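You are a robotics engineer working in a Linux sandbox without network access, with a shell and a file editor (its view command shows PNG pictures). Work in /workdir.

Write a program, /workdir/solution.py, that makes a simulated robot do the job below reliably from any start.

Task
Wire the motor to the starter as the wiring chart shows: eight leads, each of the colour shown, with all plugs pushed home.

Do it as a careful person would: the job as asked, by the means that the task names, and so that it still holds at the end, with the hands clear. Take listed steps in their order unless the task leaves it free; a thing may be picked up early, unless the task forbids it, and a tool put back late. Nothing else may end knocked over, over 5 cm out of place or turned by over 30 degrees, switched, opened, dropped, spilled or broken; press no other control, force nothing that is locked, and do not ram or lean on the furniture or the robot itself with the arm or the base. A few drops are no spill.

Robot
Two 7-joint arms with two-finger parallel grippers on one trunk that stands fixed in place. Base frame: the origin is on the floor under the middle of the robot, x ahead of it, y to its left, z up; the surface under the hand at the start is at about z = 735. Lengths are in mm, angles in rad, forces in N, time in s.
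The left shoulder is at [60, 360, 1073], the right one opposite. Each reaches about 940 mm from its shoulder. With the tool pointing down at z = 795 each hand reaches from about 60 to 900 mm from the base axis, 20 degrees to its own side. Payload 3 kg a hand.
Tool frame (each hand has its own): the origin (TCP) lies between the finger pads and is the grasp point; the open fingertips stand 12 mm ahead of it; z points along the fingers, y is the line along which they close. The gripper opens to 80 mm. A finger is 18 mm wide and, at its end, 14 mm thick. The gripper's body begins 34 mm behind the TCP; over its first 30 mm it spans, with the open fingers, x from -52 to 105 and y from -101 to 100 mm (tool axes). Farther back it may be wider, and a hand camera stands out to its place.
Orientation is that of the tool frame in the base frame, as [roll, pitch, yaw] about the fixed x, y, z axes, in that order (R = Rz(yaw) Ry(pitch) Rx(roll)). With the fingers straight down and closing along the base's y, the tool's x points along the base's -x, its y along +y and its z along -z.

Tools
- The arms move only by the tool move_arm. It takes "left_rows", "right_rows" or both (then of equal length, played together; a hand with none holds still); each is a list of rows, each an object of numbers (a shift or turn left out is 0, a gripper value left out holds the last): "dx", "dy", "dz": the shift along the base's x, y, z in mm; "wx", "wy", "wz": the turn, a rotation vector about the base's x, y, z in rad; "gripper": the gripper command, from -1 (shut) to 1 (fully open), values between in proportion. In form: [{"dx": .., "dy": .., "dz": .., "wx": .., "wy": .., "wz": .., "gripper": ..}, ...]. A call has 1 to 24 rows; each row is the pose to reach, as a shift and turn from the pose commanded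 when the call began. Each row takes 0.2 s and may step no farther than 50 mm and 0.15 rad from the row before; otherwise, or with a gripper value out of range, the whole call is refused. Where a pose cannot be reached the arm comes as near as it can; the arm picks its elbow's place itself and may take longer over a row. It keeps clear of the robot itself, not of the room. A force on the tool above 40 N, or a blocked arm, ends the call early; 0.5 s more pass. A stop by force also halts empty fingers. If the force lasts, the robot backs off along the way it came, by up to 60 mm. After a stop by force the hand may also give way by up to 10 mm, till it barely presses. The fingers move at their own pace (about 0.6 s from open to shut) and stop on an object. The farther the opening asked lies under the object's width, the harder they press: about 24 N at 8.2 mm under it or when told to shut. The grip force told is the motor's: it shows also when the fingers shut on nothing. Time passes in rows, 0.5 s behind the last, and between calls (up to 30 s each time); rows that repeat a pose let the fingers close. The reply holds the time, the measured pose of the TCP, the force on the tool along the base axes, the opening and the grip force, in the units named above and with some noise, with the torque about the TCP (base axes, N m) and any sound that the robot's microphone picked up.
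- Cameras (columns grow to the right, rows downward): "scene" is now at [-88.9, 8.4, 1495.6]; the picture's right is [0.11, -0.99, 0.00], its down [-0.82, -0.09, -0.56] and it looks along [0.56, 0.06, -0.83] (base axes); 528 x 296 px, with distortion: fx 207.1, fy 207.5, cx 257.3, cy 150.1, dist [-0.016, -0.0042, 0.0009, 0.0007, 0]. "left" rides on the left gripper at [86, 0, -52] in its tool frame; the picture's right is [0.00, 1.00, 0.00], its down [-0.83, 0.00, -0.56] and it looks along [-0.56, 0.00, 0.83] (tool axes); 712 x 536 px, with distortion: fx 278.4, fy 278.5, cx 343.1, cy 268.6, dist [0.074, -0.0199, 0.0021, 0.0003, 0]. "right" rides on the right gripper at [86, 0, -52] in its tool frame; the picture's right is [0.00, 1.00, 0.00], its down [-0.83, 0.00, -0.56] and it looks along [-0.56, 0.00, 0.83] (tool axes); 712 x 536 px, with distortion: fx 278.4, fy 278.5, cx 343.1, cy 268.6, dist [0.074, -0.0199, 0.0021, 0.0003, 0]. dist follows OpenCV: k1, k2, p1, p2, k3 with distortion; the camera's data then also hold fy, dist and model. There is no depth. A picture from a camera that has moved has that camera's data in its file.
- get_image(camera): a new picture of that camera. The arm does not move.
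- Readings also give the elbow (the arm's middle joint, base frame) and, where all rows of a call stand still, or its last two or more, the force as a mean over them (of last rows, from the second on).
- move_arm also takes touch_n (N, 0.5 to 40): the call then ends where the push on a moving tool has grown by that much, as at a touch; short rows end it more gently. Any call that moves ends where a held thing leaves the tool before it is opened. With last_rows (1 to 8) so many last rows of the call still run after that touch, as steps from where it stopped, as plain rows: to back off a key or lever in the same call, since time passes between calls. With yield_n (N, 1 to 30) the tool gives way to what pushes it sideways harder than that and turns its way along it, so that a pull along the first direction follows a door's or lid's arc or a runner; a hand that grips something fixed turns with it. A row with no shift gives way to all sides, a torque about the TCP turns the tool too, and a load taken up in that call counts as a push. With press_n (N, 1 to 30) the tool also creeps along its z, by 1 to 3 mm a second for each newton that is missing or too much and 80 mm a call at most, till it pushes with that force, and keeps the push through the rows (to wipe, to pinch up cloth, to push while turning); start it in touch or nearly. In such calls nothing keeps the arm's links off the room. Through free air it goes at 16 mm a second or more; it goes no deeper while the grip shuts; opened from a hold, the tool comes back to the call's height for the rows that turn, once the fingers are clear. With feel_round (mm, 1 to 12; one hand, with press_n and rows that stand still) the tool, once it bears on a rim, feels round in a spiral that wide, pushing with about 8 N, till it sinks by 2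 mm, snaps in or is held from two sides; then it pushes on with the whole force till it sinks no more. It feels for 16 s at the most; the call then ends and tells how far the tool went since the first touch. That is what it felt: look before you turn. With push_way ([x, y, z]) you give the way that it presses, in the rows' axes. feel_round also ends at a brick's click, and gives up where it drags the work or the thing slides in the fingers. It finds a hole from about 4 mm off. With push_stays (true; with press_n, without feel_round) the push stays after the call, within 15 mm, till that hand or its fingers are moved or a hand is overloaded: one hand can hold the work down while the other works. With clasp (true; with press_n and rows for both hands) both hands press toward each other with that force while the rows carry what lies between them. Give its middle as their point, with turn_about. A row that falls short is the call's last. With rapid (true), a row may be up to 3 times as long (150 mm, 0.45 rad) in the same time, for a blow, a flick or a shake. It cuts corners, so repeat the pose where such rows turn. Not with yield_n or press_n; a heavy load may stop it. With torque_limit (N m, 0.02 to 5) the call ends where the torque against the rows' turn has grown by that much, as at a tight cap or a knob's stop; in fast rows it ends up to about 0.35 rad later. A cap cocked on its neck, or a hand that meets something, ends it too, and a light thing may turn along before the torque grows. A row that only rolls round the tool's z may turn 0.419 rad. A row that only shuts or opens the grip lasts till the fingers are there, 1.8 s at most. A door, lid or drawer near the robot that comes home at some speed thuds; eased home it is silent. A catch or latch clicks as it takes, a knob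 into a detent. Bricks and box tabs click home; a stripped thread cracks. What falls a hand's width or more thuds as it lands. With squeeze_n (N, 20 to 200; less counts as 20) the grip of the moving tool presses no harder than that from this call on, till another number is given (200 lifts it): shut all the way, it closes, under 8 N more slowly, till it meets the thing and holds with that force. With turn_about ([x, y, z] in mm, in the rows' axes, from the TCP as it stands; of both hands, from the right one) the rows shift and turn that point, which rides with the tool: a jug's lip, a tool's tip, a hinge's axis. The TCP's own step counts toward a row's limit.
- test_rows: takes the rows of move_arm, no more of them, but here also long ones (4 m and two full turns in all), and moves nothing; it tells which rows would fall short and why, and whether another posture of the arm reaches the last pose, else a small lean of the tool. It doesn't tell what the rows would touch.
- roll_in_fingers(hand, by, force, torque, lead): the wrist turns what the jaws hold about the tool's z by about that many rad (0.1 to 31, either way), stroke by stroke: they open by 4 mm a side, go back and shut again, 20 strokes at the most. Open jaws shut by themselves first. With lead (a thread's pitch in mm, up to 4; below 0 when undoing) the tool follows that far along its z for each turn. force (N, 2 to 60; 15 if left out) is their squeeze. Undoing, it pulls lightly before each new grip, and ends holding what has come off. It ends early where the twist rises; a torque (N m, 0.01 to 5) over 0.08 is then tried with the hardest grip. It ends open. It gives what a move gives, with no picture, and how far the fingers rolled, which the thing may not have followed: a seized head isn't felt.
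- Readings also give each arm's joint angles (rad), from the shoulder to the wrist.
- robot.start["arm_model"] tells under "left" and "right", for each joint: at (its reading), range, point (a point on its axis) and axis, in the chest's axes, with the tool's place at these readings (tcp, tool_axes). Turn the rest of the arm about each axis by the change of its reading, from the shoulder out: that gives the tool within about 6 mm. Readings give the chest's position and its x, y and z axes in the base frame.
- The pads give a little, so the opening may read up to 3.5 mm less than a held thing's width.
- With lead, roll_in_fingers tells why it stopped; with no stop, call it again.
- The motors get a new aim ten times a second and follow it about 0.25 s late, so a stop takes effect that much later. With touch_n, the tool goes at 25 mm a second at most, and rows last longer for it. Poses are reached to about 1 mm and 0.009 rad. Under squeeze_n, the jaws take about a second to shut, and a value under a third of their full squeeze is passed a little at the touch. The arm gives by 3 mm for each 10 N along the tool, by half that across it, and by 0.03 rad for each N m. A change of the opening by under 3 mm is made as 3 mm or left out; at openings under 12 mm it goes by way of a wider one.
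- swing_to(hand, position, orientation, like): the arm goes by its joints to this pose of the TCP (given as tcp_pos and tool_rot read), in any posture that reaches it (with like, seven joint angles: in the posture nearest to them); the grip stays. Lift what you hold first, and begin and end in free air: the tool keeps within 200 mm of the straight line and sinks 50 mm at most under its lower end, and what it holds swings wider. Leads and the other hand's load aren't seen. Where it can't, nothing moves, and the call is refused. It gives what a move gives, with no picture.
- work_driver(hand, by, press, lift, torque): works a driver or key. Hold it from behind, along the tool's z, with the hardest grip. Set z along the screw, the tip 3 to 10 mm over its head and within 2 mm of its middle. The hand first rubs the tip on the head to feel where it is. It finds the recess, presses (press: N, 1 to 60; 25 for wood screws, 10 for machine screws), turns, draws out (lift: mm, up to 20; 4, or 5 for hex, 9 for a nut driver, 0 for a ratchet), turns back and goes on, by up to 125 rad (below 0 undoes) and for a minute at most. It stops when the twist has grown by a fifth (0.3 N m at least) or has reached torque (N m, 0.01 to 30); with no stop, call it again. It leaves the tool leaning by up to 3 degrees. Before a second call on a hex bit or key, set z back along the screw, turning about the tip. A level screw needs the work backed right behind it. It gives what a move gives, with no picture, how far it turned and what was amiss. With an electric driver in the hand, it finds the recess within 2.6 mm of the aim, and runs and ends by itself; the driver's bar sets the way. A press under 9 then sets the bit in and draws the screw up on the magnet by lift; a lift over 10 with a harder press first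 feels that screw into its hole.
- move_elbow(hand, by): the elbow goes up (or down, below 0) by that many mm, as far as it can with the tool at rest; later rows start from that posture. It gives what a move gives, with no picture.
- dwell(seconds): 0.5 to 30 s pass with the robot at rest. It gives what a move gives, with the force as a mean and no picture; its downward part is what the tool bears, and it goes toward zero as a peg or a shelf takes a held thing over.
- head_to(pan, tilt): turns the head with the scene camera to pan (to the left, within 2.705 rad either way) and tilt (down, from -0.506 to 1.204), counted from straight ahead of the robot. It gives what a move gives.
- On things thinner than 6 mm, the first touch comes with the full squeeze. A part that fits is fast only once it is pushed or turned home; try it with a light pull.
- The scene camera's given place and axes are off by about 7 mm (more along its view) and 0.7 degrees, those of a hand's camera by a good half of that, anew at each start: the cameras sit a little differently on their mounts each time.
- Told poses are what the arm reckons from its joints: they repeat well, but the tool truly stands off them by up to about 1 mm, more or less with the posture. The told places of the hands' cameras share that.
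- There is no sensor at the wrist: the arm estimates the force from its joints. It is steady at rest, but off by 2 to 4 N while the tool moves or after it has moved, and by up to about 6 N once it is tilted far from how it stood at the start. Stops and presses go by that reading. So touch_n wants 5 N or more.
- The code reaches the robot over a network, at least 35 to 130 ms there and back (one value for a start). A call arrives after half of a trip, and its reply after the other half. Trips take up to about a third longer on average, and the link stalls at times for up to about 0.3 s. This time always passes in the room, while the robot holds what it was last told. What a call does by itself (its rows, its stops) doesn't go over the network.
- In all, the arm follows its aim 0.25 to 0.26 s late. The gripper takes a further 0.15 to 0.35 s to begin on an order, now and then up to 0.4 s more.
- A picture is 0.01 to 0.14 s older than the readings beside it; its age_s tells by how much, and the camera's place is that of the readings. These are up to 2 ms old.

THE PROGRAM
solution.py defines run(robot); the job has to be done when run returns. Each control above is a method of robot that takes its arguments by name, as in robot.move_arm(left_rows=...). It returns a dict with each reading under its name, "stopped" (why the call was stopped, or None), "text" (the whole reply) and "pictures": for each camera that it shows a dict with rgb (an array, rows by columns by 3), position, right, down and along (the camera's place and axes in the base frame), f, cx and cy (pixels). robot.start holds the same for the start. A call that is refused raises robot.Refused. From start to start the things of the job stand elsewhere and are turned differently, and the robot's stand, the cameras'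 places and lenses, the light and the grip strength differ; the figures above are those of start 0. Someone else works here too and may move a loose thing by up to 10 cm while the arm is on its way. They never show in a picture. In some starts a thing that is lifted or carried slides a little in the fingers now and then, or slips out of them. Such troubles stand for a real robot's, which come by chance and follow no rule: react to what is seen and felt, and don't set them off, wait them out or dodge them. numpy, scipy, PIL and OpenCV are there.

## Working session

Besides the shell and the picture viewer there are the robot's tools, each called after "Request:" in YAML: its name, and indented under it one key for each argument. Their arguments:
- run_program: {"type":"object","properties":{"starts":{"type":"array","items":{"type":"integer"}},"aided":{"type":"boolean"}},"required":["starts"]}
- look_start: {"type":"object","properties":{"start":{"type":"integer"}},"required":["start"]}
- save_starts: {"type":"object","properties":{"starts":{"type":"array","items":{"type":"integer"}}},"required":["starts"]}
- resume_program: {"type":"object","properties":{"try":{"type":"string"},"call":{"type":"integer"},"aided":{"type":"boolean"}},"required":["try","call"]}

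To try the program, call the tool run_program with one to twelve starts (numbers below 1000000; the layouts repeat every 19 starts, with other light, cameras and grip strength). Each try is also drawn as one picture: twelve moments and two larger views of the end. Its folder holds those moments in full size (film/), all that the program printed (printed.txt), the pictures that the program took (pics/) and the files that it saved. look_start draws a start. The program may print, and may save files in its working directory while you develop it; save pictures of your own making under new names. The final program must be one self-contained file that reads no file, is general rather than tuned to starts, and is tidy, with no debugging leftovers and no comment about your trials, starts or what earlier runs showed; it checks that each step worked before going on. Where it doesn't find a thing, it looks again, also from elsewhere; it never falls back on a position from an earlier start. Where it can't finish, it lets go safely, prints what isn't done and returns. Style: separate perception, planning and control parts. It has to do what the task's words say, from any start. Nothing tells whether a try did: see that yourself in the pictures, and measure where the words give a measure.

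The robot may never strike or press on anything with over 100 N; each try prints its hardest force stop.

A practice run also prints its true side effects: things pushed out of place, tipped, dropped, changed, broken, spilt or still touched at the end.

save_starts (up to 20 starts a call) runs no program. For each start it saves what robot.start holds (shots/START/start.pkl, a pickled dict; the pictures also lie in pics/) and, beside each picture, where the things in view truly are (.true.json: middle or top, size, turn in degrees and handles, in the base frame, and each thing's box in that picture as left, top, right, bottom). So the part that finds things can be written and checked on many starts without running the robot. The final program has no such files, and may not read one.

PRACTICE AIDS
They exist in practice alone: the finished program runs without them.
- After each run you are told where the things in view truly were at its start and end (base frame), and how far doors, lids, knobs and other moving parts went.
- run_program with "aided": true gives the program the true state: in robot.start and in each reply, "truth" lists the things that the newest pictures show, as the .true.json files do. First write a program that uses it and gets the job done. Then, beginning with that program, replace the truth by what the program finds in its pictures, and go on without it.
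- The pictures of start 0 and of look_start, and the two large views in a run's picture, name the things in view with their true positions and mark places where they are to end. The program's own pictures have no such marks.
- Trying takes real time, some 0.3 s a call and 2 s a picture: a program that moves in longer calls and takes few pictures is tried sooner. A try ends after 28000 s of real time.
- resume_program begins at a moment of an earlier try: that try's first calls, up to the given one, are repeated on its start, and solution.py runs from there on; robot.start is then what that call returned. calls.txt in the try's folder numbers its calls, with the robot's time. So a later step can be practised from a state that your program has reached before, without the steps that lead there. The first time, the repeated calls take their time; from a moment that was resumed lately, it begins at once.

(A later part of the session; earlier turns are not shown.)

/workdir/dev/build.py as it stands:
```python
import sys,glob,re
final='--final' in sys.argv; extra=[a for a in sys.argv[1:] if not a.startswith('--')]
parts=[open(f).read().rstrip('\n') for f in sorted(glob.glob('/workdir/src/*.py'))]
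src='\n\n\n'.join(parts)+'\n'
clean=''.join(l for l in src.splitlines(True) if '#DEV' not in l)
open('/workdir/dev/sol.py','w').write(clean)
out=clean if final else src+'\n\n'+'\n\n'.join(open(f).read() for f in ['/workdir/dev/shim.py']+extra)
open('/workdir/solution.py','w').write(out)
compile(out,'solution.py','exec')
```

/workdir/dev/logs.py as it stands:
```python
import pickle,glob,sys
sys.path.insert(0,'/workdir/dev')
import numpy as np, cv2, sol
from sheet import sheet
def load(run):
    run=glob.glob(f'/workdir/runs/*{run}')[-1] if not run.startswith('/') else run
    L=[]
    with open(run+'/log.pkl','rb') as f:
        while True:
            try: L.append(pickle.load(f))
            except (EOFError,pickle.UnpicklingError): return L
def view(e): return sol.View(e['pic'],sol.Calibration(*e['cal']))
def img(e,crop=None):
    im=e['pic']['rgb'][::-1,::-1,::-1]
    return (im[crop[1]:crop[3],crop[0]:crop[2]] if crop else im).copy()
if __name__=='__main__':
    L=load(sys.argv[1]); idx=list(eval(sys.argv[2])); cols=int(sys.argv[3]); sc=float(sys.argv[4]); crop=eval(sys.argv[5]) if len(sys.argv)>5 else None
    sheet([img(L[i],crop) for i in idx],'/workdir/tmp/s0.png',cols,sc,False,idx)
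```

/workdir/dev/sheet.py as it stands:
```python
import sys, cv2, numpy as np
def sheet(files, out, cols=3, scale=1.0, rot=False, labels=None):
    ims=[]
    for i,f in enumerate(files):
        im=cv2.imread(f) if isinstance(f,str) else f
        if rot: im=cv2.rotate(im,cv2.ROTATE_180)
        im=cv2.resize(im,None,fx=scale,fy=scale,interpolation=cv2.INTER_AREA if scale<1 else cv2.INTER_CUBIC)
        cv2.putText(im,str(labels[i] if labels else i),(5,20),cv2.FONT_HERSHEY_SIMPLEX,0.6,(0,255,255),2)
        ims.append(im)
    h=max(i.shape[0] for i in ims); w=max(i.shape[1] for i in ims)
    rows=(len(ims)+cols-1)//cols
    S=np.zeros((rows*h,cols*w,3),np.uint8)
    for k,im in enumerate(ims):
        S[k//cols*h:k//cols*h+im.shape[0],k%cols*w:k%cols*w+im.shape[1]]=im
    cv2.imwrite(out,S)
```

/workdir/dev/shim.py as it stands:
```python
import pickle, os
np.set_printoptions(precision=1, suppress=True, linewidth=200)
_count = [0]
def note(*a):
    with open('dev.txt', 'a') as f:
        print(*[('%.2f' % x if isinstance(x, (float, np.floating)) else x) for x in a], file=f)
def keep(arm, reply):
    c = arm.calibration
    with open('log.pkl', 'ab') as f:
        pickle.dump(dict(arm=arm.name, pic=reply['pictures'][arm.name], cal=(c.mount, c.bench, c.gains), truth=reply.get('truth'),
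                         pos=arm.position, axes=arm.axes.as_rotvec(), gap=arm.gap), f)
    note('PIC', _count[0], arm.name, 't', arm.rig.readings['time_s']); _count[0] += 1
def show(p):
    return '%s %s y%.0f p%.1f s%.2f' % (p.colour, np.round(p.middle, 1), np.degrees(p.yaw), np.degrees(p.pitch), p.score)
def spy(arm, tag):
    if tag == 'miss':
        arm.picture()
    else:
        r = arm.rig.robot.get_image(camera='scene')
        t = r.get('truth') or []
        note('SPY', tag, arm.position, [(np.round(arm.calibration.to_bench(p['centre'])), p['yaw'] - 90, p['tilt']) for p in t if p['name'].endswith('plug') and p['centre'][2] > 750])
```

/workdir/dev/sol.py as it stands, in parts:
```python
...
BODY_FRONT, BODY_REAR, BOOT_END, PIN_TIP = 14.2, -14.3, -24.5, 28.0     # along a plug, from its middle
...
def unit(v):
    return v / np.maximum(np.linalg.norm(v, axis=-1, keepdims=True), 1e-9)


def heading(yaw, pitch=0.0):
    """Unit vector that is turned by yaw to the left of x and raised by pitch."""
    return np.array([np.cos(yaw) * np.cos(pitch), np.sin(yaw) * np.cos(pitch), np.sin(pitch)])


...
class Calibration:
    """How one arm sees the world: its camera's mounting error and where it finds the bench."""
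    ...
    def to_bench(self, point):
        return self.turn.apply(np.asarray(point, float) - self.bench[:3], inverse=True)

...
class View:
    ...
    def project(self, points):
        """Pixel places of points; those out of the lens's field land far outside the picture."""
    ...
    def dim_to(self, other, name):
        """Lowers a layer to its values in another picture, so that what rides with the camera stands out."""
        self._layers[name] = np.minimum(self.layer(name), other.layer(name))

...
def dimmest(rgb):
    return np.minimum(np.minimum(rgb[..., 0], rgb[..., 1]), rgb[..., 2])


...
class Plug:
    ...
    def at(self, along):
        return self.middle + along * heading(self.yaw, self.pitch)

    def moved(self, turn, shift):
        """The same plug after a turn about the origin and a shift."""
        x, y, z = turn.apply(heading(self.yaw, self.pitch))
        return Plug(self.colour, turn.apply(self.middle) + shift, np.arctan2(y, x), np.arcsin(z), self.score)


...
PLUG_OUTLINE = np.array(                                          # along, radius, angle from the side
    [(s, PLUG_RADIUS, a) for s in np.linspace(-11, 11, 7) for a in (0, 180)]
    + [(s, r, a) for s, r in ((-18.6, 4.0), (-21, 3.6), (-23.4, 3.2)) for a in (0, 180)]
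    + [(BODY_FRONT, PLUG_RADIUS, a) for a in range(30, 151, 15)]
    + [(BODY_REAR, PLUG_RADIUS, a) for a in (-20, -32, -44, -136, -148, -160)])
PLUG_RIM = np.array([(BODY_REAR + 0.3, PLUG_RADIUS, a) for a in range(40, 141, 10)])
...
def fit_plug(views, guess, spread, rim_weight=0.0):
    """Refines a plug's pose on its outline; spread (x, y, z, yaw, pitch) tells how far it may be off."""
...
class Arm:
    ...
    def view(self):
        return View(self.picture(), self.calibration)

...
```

```bash
cd /workdir && cat tmp/hv.py; cat > tmp/c3.py <<'E'
import sys; sys.path.insert(0,'dev')
from logs import *
L=load('028_start51')
for i in (46,47,48,51,52,55,56,57,58):
    e=L[i]; c=sol.Calibration(*e['cal'])
    print(i,e['arm'],np.round(e['pos'],1),[(t['name'][:5],np.round(c.to_bench(t['centre']),1).tolist(),t.get('yaw'),t.get('tilt')) for t in (e['truth'] or []) if t['name']=='white plug' or 'motor' in t['name']])
E
python3 tmp/c3.py; python3 dev/logs.py 028_start51 "[47,48,51,55,56,58]" 3 0.7
```

```text
import sys,re; sys.path.insert(0,'dev')
from logs import *
from sol import *
def draw(run,k,plugs,z=4):
    e=L[k]; v=view(e); im=cv2.resize(e['pic']['rgb'][...,::-1],None,fx=z,fy=z,interpolation=cv2.INTER_CUBIC)
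    for p,c in plugs:
        ax=heading(p.yaw,p.pitch); side=unit(np.cross(ax,v.origin-p.middle)); up=np.cross(side,ax)
        for s,r,a in np.vstack([PLUG_OUTLINE,PLUG_RIM,[(PIN_TIP,0,0)]]):
            q=v.project(p.middle+s*ax+r*(np.cos(np.radians(a))*side+np.sin(np.radians(a))*up))
            cv2.circle(im,tuple(((q+0.5)*z-0.5).astype(int).tolist()),1,c,-1)
    cx=int(e['pic']['cx']); return im[320*z:480*z,(cx-37)*z:(cx+37)*z][::-1,::-1].copy()
if __name__=='__main__':
    run=sys.argv[1]; L=load(run); T=open(glob.glob('runs/*'+run)[-1]+'/dev.txt').read().splitlines(); tiles=[];names=[]
    for i,l in enumerate(T):
        if l.startswith('PIC'): k=int(l.split()[1])
        if l.startswith('held') and (re.search(sys.argv[2],l) or str(k) in sys.argv[2].split(',')):
            m=re.search(r'firm (\w+) \[(.*)\] y(\S+) p(\S+) s',l); e=L[k]
            p=Plug(m[1],np.array(m[2].split(),float),np.radians(float(m[3])),np.radians(float(m[4]))).moved(Rotation.from_rotvec(e['axes']),e['pos'])
            tiles.append(draw(run,k,[(p,(0,0,255))],4)); names.append(f'{k} p{m[4]}')
            c=Calibration(*e['cal'])
            print(k,p.middle.round(1),round(np.degrees(p.pitch),1),[(c.to_bench(t['centre']).round(),t['tilt']) for t in e['truth'] or [] if t['name']==m[1]+' plug' and t['centre'][2]>800])
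    sheet(tiles[:10],'tmp/s0.png',5,1,False,names[:10])
46 left [-73.   25.5  75.2] []
47 left [-46.3  22.4 117.1] []
48 left [-36.9  21.6  95.3] []
51 left [-189.2  149.7  244.7] []
52 right [-190.2 -150.4  245.1] []
55 right [ -46.4 -232.5  115.8] []
56 right [ -37.3 -233.2   96.5] []
57 right [ -53.3 -233.1  118.5] []
58 right [ -43.2 -233.3   97.9] []
```

View /workdir/tmp/s0.png

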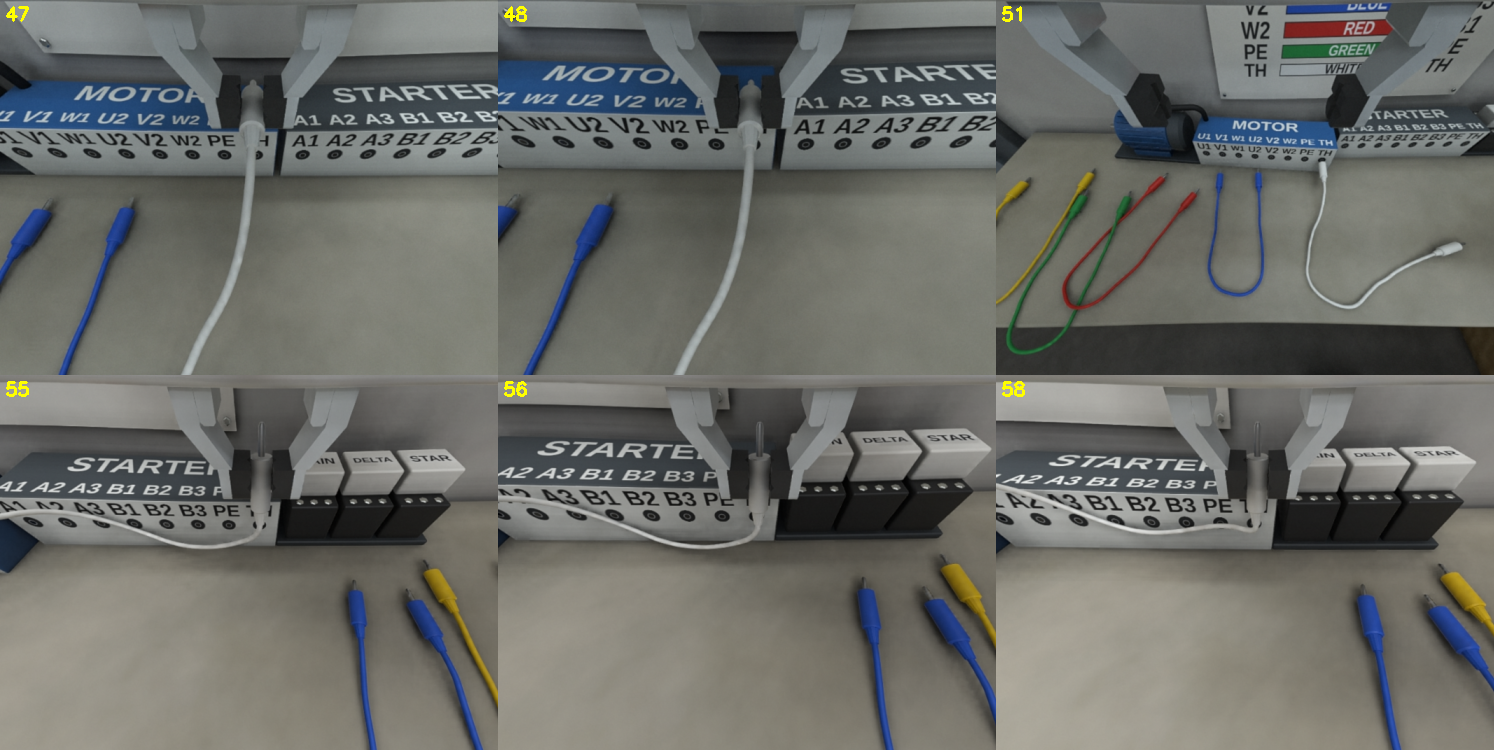

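```bash
cd /workdir && grep -h "^held white" runs/02[478]*/dev.txt | sed 's/.*| firm white//' | tr '\n' ';' | cut -c1-2400; echo; cat > tmp/hv2.py <<'E'
import sys,re; sys.path.insert(0,'dev'); sys.path.insert(0,'tmp')
from logs import *
from sol import *
import pickle,os
def cases(runs,colour):
    out=[]
    for d in sorted(sum([glob.glob(f'/workdir/runs/{r}_start*') for r in runs],[])):
        if not os.path.exists(d+'/log.pkl'): continue
        T=open(d+'/dev.txt').read().splitlines(); L=None
        for i,l in enumerate(T):
            if l.startswith('PIC'): k=int(l.split()[1])
            if l.startswith('held ') and re.match(colour,l[5:]):
                L=L or load(d)
                P=[Plug(m[0],np.array(m[1].split(),float),np.radians(float(m[2])),np.radians(float(m[3]))) for m in re.findall(r'(\w+) \[([^\]]*)\] y(\S+) p(\S+) s',l)]
                after=[x for x in T[i+1:i+40] if not x.startswith(('move','PIC','box'))]
                after=after[:next((j for j,x in enumerate(after) if x.startswith(('seated','MISHAP','held'))),0)+1]
                out.append(dict(name=d.split('/')[-1]+':%d'%k,e0=L[k-1],e=L[k],was=P[0],fit=P[1],after=after))
    return out
if __name__=='__main__':
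    C=cases(['023','024','027','028'],'white'); pickle.dump(C,open('/workdir/tmp/white.pkl','wb')); print(len(C))
    C=cases(['024','028'],'red|yellow|blue|green')[::5]; pickle.dump(C,open('/workdir/tmp/col.pkl','wb')); print(len(C))
E
python3 tmp/hv2.py
cat > tmp/hv3.py <<'E'
import sys,re; sys.path.insert(0,'dev')
from logs import *
from sol import *
def world(c,p): return p.moved(Rotation.from_rotvec(c['e']['axes']),c['e']['pos'])
def draw(c,plugs,z=4,key='e',mini=False):
    e=c[key]; v=view(c['e']); rgb=e['pic']['rgb']
    if mini: rgb=np.minimum(rgb,c['e0']['pic']['rgb'])
    im=cv2.resize(rgb[...,::-1],None,fx=z,fy=z,interpolation=cv2.INTER_CUBIC)
    im=np.clip(im*(200/np.percentile(rgb[340:470,310:380],99)),0,255).astype(np.uint8)
    for p,col in plugs:
        ax=heading(p.yaw,p.pitch); side=unit(np.cross(ax,v.origin-p.middle)); up=np.cross(side,ax)
        for s,r,a in np.vstack([PLUG_OUTLINE,PLUG_RIM,[(PIN_TIP,0,0)]]):
            q=v.project(p.middle+s*ax+r*(np.cos(np.radians(a))*side+np.sin(np.radians(a))*up))
            cv2.circle(im,tuple(((q+0.5)*z-0.5).astype(int).tolist()),1,col,-1)
    cx,cy=v.project(world(c,c['was']).middle).astype(int); return im[(cy-70)*z:(cy+45)*z,(cx-32)*z:(cx+32)*z][::-1,::-1].copy()
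if __name__=='__main__':
    C=pickle.load(open('tmp/white.pkl','rb'))
    S=[c for c in C if abs(c['fit'].pitch-c['was'].pitch)>0.04][:10]
    sheet([draw(c,[(world(c,c['fit']),(0,0,255)),(world(c,c['was']),(0,255,0))],5) for c in S],'tmp/s0.png',5,1,False,[c['name'][4:]+' %.1f'%np.degrees(c['fit'].pitch) for c in S])
E
python3 tmp/hv3.py
```

```text
 [ 3.4 -0.2 -7.8] y-1 p-0.8 s1.03; [ 2.8  0.4 -8.2] y-0 p0.1 s1.02; [ 3.5  1.2 -7.2] y1 p-2.8 s1.00; [ 3.4 -0.4 -8.1] y0 p0.2 s0.95; [ 4.   0.3 -7.6] y-0 p-1.4 s1.21; [ 2.5 -0.5 -8.9] y0 p-0.4 s1.02; [ 3.1 -1.1 -7.6] y-0 p-4.4 s1.20; [ 4.4  0.6 -8.1] y-0 p3.6 s1.05; [ 3.2  0.7 -8.4] y-0 p-0.5 s1.10; [ 4.5 -0.4 -9.5] y-0 p3.4 s1.18; [ 3.6  1.5 -7.7] y-0 p-3.4 s1.19; [  4.7  -0.1 -10.3] y1 p0.7 s1.01; [ 3.6  0.4 -8.1] y-0 p-3.4 s1.24; [ 5.1  0.1 -9.4] y-0 p2.9 s1.21; [ 4.6  0.7 -9.1] y0 p3.0 s1.08; [ 2.7  0.9 -7.5] y-0 p-1.3 s1.19; [ 4.6  1.1 -8.8] y-0 p-3.2 s1.08; [  3.7  -0.3 -11.1] y1 p0.9 s1.06; [ 4.1  0.7 -7.7] y0 p-1.8 s1.08; [ 4.3 -0.7 -7.9] y1 p0.9 s1.23; [ 4.7  0.1 -9.2] y-0 p3.2 s1.15; [ 5.  -0.3 -7.5] y0 p2.7 s1.02; [ 3.9  0.7 -7.4] y0 p-3.0 s1.17; [ 5.7 -0.7 -8.1] y1 p1.8 s1.19; [ 3.5  0.1 -8.4] y-0 p-3.5 s1.13; [  4.3   0.1 -11.5] y0 p-2.9 s1.10; [ 3.8 -0.5 -7.8] y0 p-1.0 s1.08; [ 3.   0.1 -8.7] y-0 p0.9 s1.03; [ 2.8 -0.5 -8.1] y-0 p-4.6 s1.18; [  4.4   0.3 -11.1] y-1 p2.8 s1.02; [ 3.2 -0.4 -8. ] y0 p-3.7 s1.17; [  3.1   0.3 -11.5] y-0 p3.2 s1.14; [ 3.5  0.5 -9.1] y-0 p2.8 s1.11; [ 3.9  0.8 -7.2] y0 p-0.5 s1.09; [ 3.1 -0.9 -7.1] y-0 p-2.9 s1.23; [ 4.4 -0.5 -8.8] y0 p0.4 s1.09; [ 3.5  0.3 -7.2] y0 p-4.0 s1.15; [ 3.3 -0.2 -8.4] y-0 p1.1 s0.97; [ 4.1 -0.2 -7.6] y1 p1.0 s1.10; [ 5.6  1.4 -9.5] y-0 p3.1 s0.96; [11.4  0.8 -7.7] y0 p-0.1 s1.02; [  8.2   1.5 -12.5] y1 p-20.4 s1.08; [ 3.8  1.1 -7.9] y0 p0.2 s1.11; [ 2.6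  0.8 -8.5] y-0 p0.5 s1.02; [ 3.4  0.4 -9. ] y0 p0.2 s1.00; [ 4.4  0.5 -8.1] y-0 p0.8 s1.01; [ 6.2  0.7 -9.6] y1 p3.0 s1.00; [  6.8   0.1 -11.1] y-1 p-7.4 s0.88; [  2.9   0.3 -13.5] y-2 p-12.1 s0.95; [ 3.4  1.3 -7.6] y0 p-3.4 s1.17; [ 2.6  0.9 -9.1] y1 p0.1 s1.11;

53
60
```

View /workdir/tmp/s0.png

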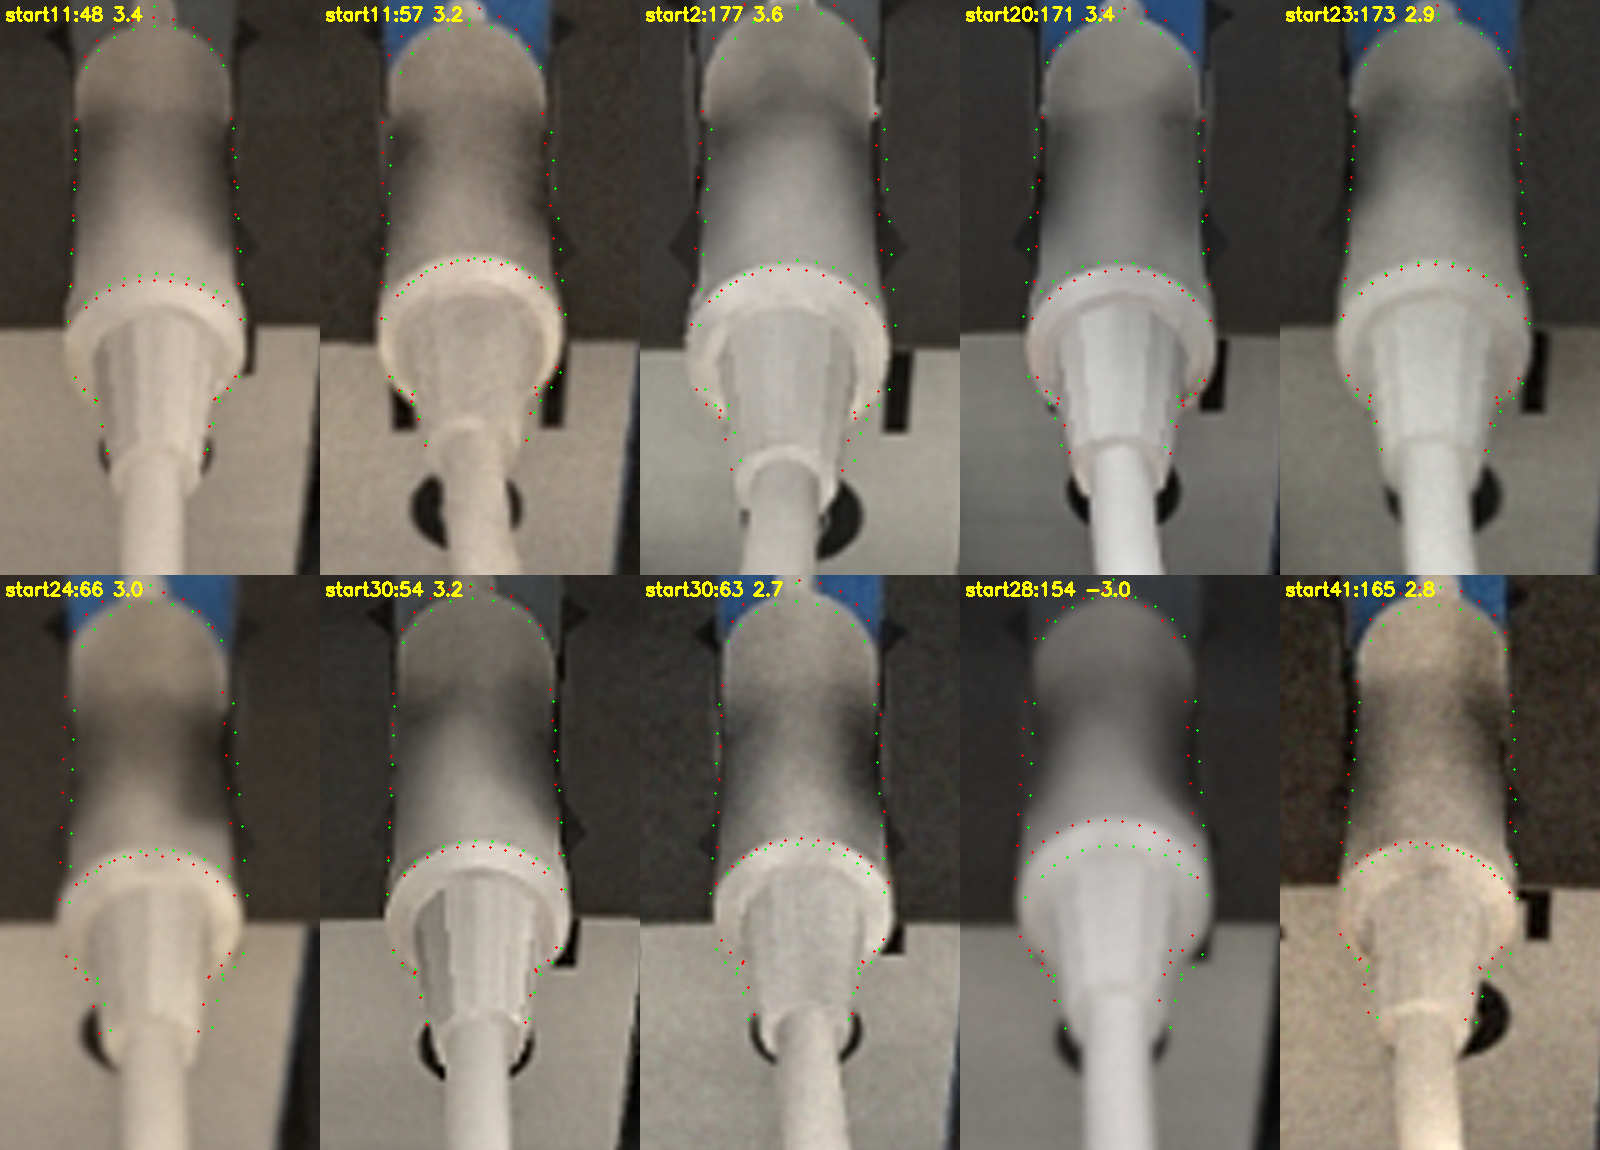

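```bash
cd /workdir && cat > tmp/hv4.py <<'E'
import sys; sys.path.insert(0,'dev'); sys.path.insert(0,'tmp')
from hv3 import *
import sol
from multiprocessing import Pool
C=pickle.load(open('tmp/white.pkl','rb'))
def layer(v,v0,kind):
    g=np.minimum(dimmest(v.layer('rgb')),dimmest(v0.layer('rgb')))
    if kind=='log': return 3*np.log(g+15)
    k,s=kind
    return k*g/(cv2.GaussianBlur(g,(0,0),s)+15)
def one(a):
    c,kind=a
    v,v0=view(c['e']),view(c['e0']); guess=world(c,c['was'])
    v._layers['white']=layer(v,v0,kind); v.dim_to(v0,'light')
    slid = max((fit_plug([v], replace(guess, pitch=guess.pitch + tip), np.array([3, 2, 2, 0.015, 0.08]), 0.3) for tip in (-0.1, 0.0, 0.1)), key=lambda plug: plug.score)
    return np.r_[slid.middle-guess.middle,np.degrees(slid.pitch-guess.pitch),(slid.at(PIN_TIP)-guess.at(PIN_TIP))[2],slid.score]
if __name__=='__main__':
    np.set_printoptions(precision=2,suppress=True)
    with Pool(2) as P:
        for kind in ['log',(1.0,8),(1.5,8),(1.0,16),(0.6,12)]:
            R=np.array(P.map(one,[(c,kind) for c in C]))
            print(kind,'med',np.median(R,0),'mad',1.48*np.median(np.abs(R-np.median(R,0)),0),'n>2.6deg',np.sum(np.abs(R[:,3])>2.6))
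E
python3 dev/build.py; time python3 tmp/hv4.py
```

```text
log med [ 1.38  0.26 -0.53  1.21  0.2   1.11] mad [0.94 0.67 0.97 1.78 1.09 0.11] n>2.6deg 17
(1.0, 8) med [ 0.71  0.24 -0.14  1.48  0.25  0.78] mad [1.2  0.73 1.05 1.83 1.06 0.07] n>2.6deg 16
(1.5, 8) med [ 1.    0.17 -0.28  1.46  0.22  0.88] mad [1.42 0.65 0.96 1.72 1.05 0.08] n>2.6deg 16
(1.0, 16) med [ 0.79  0.23 -0.21  1.63  0.39  0.83] mad [1.22 0.73 0.79 1.64 0.94 0.08] n>2.6deg 15
(0.6, 12) med [ 0.48  0.19 -0.06  1.31  0.39  0.66] mad [1.06 0.69 0.85 1.59 0.91 0.06] n>2.6deg 12
real	0m38.944s
user	1m7.448s
sys	0m4.041s
```

```bash
cd /workdir && cat > tmp/hv5.py <<'E'
import sys; sys.path.insert(0,'dev'); sys.path.insert(0,'tmp')
from hv3 import *
import sol
from multiprocessing import Pool
C=pickle.load(open('tmp/white.pkl','rb')); K=pickle.load(open('tmp/col.pkl','rb'))
O=sol.PLUG_OUTLINE.copy()
def layer(v,v0,kind):
    g=np.minimum(dimmest(v.layer('rgb')),dimmest(v0.layer('rgb')))
    if kind[0]=='log': return kind[1]*np.log(g+15)
    k,s=kind
    return k*g/(cv2.GaussianBlur(g,(0,0),s)+15)
def one(a):
    c,kind,grow,rw=a
    v,v0=view(c['e']),view(c['e0']); guess=world(c,c['was'])
    sol.PLUG_OUTLINE=O+[0,grow,0]
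    if guess.colour=='white': v._layers['white']=layer(v,v0,kind)
    else: v.dim_to(v0,guess.colour)
    v.dim_to(v0,'light')
    slid = max((fit_plug([v], replace(guess, pitch=guess.pitch + tip), np.array([3, 2, 2, 0.015, 0.08]), rw) for tip in (-0.1, 0.0, 0.1)), key=lambda plug: plug.score)
    return np.r_[slid.middle-guess.middle,np.degrees(slid.pitch-guess.pitch),(slid.at(PIN_TIP)-guess.at(PIN_TIP))[2],slid.score]
if __name__=='__main__':
    np.set_printoptions(precision=2,suppress=True,linewidth=200)
    with Pool(2) as P:
        for S,kind,grow,rw in [(K,None,0,.3),(C,('log',3),0.3,.3),(C,('log',1),0.3,.3),(C,('log',1),0.5,.3),(C,('log',0.6),0.4,.15),(C,(0.6,12),0.25,.3),(C,(0.6,12),0.25,.15),(C,(0.4,12),0.3,.1)]:
            R=np.array(P.map(one,[(c,kind,grow,rw) for c in S]))
            print(kind,grow,rw,'med',np.median(R,0),'mad',1.48*np.median(np.abs(R-np.median(R,0)),0),'n>2.6deg',np.sum(np.abs(R[:,3])>2.6), np.sort(R[np.abs(R[:,3])>2.6,3]).round(1))
E
time python3 tmp/hv5.py
```

```text
None 0 0.3 med [-0.26  0.02  0.02 -0.31 -0.1   0.98] mad [1.35 0.5  0.73 0.89 0.63 0.05] n>2.6deg 9 [-4.1 -3.9 -2.7 -2.7  2.9  3.7  3.8  5.2  5.5]
('log', 3) 0.3 0.3 med [ 3.01  0.27 -1.78  0.91 -1.28  1.06] mad [1.84 0.65 1.25 2.36 1.03 0.1 ] n>2.6deg 16 [-22.  -10.9  -7.5  -2.8  -2.8   2.6   2.9   3.    3.1   3.2   3.3   3.3   3.4   3.4   3.8   3.9]
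('log', 1) 0.3 0.3 med [ 2.17  0.2  -1.24  0.94 -0.87  0.85] mad [1.49 0.71 0.98 2.09 0.92 0.09] n>2.6deg 15 [-7.  -4.7 -3.8 -2.9 -2.8 -2.7 -2.7 -2.6  2.8  3.   3.   3.1  3.3  3.4  3.4]
('log', 1) 0.5 0.3 med [ 3.2   0.12 -1.85  0.35 -1.67  0.81] mad [1.19 0.65 0.77 2.04 0.9  0.09] n>2.6deg 10 [-10.4  -7.4  -6.4  -3.6  -3.5  -3.4  -2.9   2.7   2.8   3.3]
('log', 0.6) 0.4 0.15 med [ 2.29  0.16 -1.45  0.94 -1.13  0.56] mad [1.33 0.63 0.71 1.82 0.84 0.08] n>2.6deg 12 [-6.7 -6.5 -5.  -3.7 -3.  -2.9 -2.8 -2.7  2.6  2.7  2.8  3.1]
(0.6, 12) 0.25 0.3 med [ 1.93  0.19 -0.9   1.31 -0.61  0.64] mad [0.81 0.68 0.64 1.61 0.9  0.06] n>2.6deg 10 [-5.8 -5.1 -3.6 -3.3 -3.  -2.7 -2.6  2.8  2.8  2.9]
(0.6, 12) 0.25 0.15 med [ 1.83  0.18 -0.87  1.17 -0.67  0.5 ] mad [0.99 0.66 0.62 1.45 0.76 0.06] n>2.6deg 12 [-5.1 -5.  -3.1 -3.  -2.8 -2.8  2.6  2.6  2.6  2.6  2.7  2.9]
(0.4, 12) 0.3 0.1 med [ 2.01  0.13 -0.93  1.31 -0.61  0.34] mad [0.65 0.65 0.51 1.48 0.78 0.05] n>2.6deg 4 [-3.9 -3.3 -2.8  2.7]
real	1m27.454s
user	2m34.356s
sys	0m9.502s
```

```bash
cd /workdir && sed 's/ q \[\[.*//' runs/028_start48/dev.txt | awk '/^PIC/{p=$2; next} !/^move/ || /passed|left the/ {print p, $0}' | grep -v -E "^[0-9]* (box|swing)" | awk '/STEP.*white/{f=1} f' | cut -c1-150 | head -48;  sed 's/ q \[\[.*//' runs/028_start45/dev.txt | awk '/^PIC/{p=$2; next} !/^move/ || /passed|left the/ {print p, $0}' | grep -B22 -A3 MISHAP | cut -c1-130
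```

```text
38 STEP 1 white [-43.5 -12.    6. ] y7 p0.0 s1.15 -> None [array([-85.9, 567. ,  40. ])] cost 5.87
40 close white [-52.1 -14.8   6. ] y3 p0.0 s0.99 crowd 0.00 back 3.00 lean 0.00
40 down 0.00 [-0.1 -0.4  0.1]
40 shut 10.60 37.20
44 SURVEY [] [('red', 2, 6.0), ('red', 2, 0.0), ('yellow', 2, 0.0), ('yellow', 2, 0.0), ('blue', 2, 0.0), ('blue', 2, 4.0), ('green', 2, 10.0), ('whit
44 STEP 1 blue [-43.5 207.    6. ] y0 p0.0 s1.23 -> 2 [array([-80.9, 172. , 140. ])] cost 0.48
46 close blue [-47.6 207.1   6. ] y0 p0.0 s0.73 crowd 0.00 back 3.00 lean 0.14
46 down 0.00 [0.5 0.  0.8]
46 shut 10.60 37.00
48 held blue [ 1.1  0.  -9.8] y0 p-8.2 s0.73 | firm blue [ 1.   0.9 -9.3] y0 p-8.0 s0.91
48 probe 3.90 [-6.1  2.1  2.2] [ 8.7  0.5 -0.5]
48 push 13.66 [-16.5   1.5   2.4] heard: snap
49 seated 2 blue [-15.2 172.2  34.1] y-0 p0.2 s0.65 out -0.34
53 SURVEY [2] [('red', 2, 6.0), ('red', 2, 0.0), ('yellow', 2, 0.0), ('yellow', 2, 0.0), ('blue', 2, 4.0), ('blue', 1, 0.0), ('green', 2, 9.0), ('whit
53 STEP 1 blue [-229.5  -69.     6. ] y-105 p0.0 s1.20 -> 10 [] cost 0.00
55 close blue [-230.3  -71.5    6. ] y-103 p-0.0 s0.77 crowd 0.00 back 3.00 lean 0.00
55 down 0.00 [-0.4 -0.1 -0.6]
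55 shut 10.60 37.00
57 held blue [ 2.6  0.  -7.8] y0 p-0.1 s0.77 | firm blue [ 2.   1.3 -8. ] y-0 p0.4 s0.95
57 probe 3.70 [-5.2  2.6  0.8] [ 8.4  1.  -0.5]
57 push 13.71 [-18.4   6.    5.1] heard: snap
58 seated 10 blue [-15.6 -81.8  34. ] y-0 p0.1 s0.64 out 0.09
62 SURVEY [2, 10] [('red', 2, 7.0), ('red', 2, 0.0), ('yellow', 2, 0.0), ('yellow', 2, 0.0), ('blue', 2, 4.0), ('green', 2, 10.0), ('white', 2, 0.0)]
62 STEP 1 red [-78. 303.   6.] y0 p0.0 s1.16 -> 8 [array([-81.2, -21.9, 140. ])] cost 0.00
64 close red [-83.1 305.3   6.4] y1 p-3.3 s0.67 crowd 0.00 back 3.00 lean 0.00
64 down 0.00 [-0.3  0.  -0.5]
64 shut 11.00 37.20
66 held red [ 3.3  0.  -7.1] y0 p-3.4 s0.67 | firm red [ 3.3  1.4 -7. ] y0 p-3.5 s0.84
66 probe 4.16 [-5.8  2.1  1.2] [ 9.   1.1 -1.5]
66 push 14.45 [-13.    4.5   2.9] heard: snap
67 seated 8 red [-14.1 -21.7  34. ] y-0 p0.1 s0.70 out -0.29
71 SURVEY [2, 8, 10] [('red', 2, 7.0), ('red', 1, 0.0), ('yellow', 2, 0.0), ('yellow', 2, 0.0), ('blue', 2, 4.0), ('green', 2, 9.0), ('white', 2, 0.0)
71 STEP 1 red [-223.5  160.5    6. ] y98 p0.0 s1.04 -> 0 [] cost 0.05
73 close red [-223.2  157.7    6. ] y95 p-0.0 s0.75 crowd 0.00 back 3.00 lean 0.00
73 down 0.00 [0.2 0.  0.7]
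73 shut 10.60 37.60
75 held red [ 2.5  0.  -8.4] y0 p-0.0 s0.75 | firm red [ 2.7  1.2 -8.4] y-0 p-0.3 s0.99
75 probe 4.18 [-4.4  0.  -1.4] [ 9.  -0.1 -0.6]
75 push 14.22 [-13.7   0.5   2.3] heard: snap
76 seated 0 red [-15.4 231.7  34. ] y-0 p0.1 s0.70 out -0.50
80 SURVEY [0, 2, 8, 10] [('red', 2, 8.0), ('yellow', 2, 0.0), ('yellow', 2, 0.0), ('blue', 2, 4.0), ('green', 2, 9.0), ('white', 2, 0.0)]
80 STEP -1 yellow [ -76.5 -571.5    6. ] y0 p0.0 s1.23 -> 9 [array([-80.3, -51.9, 140. ])] cost 1.04
82 close yellow [ -81.9 -568.9    7.1] y-1 p-4.7 s0.62 crowd 0.00 back 3.00 lean 0.00
82 down 0.00 [-0.2 -0.5  0.3]
82 shut 10.80 36.90
84 held yellow [ 3.2  0.  -8. ] y0 p-4.9 s0.62 | firm yellow [ 3.   1.2 -8. ] y0 p-5.8 s0.97
84 probe 3.83 [-5.8 -2.4 -1.5] [ 8.6  0.2 -0.2]
84 push 14.20 [-17.2  -4.7   2. ] heard: snap
75 push 17.06 [-9.   2.6  7.1]  -4.00
75 push 17.37 [-19.    2.7  10.2]  -2.00
75 push 17.77 [-22.4   6.1  11.4]  -2.00
75 push 17.77 [-22.7   5.9  11.6]  0.00
75 push 18.61 [-25.3   3.5  12.1]  4.00
76 box 0 [ 3.3 -1.4] 2.07
77 box 0 [ 3.4 -1.4] 2.18
77 held green [-1.   0.1 -9.4] y0 p4.1 s0.87 | firm green [ 1.2  0.3 -8.9] y0 p-4.8 s0.66
77 probe 3.97 [-3.5 -1.5  5.2] [ 8.9 -0.2 -1.5]
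77 push 13.56 [-14.7   2.2   6.4] 
77 push 14.74 [-19.6   0.8   7.4]  0.00
77 push 15.22 [-22.2   0.6   7.5]  0.00
77 push 15.19 [-24.4   1.1   7.7]  0.00
77 push 15.20 [-24.4   1.2   7.7]  0.00
77 push 15.22 [-20.1   3.2   7. ]  2.00
77 push 15.48 [-24.6   1.4   4. ]  2.00
77 push 15.48 [-24.3   1.4   3.7]  0.00
77 push 16.28 [-22.    0.4   5. ]  -4.00
77 push 16.62 [-24.9   2.6   6.9]  -2.00
77 push 17.17 [-23.8   1.    8.3]  -2.00
77 push 17.17 [-24.    1.1   8.3]  0.00
77 push 17.50 [-20.5   0.9   7.4]  4.00
77 MISHAP a green plug does not go into its socket
81 SURVEY [5, 11, 14] [('red', 2, 0.0), ('yellow', 2, 14.0), ('yellow', 2, 0.0), ('blue', 2, 0.0), ('blue', 2, 0.0), ('green', 1, 
81 STEP 1 green [-133.5   48.     6. ] y7 p0.0 s1.10 -> 6 [] cost 2.00
83 close green [-139.9   48.4    7.1] y10 p4.2 s0.68 crowd 0.10 back 3.00 lean 0.00
```

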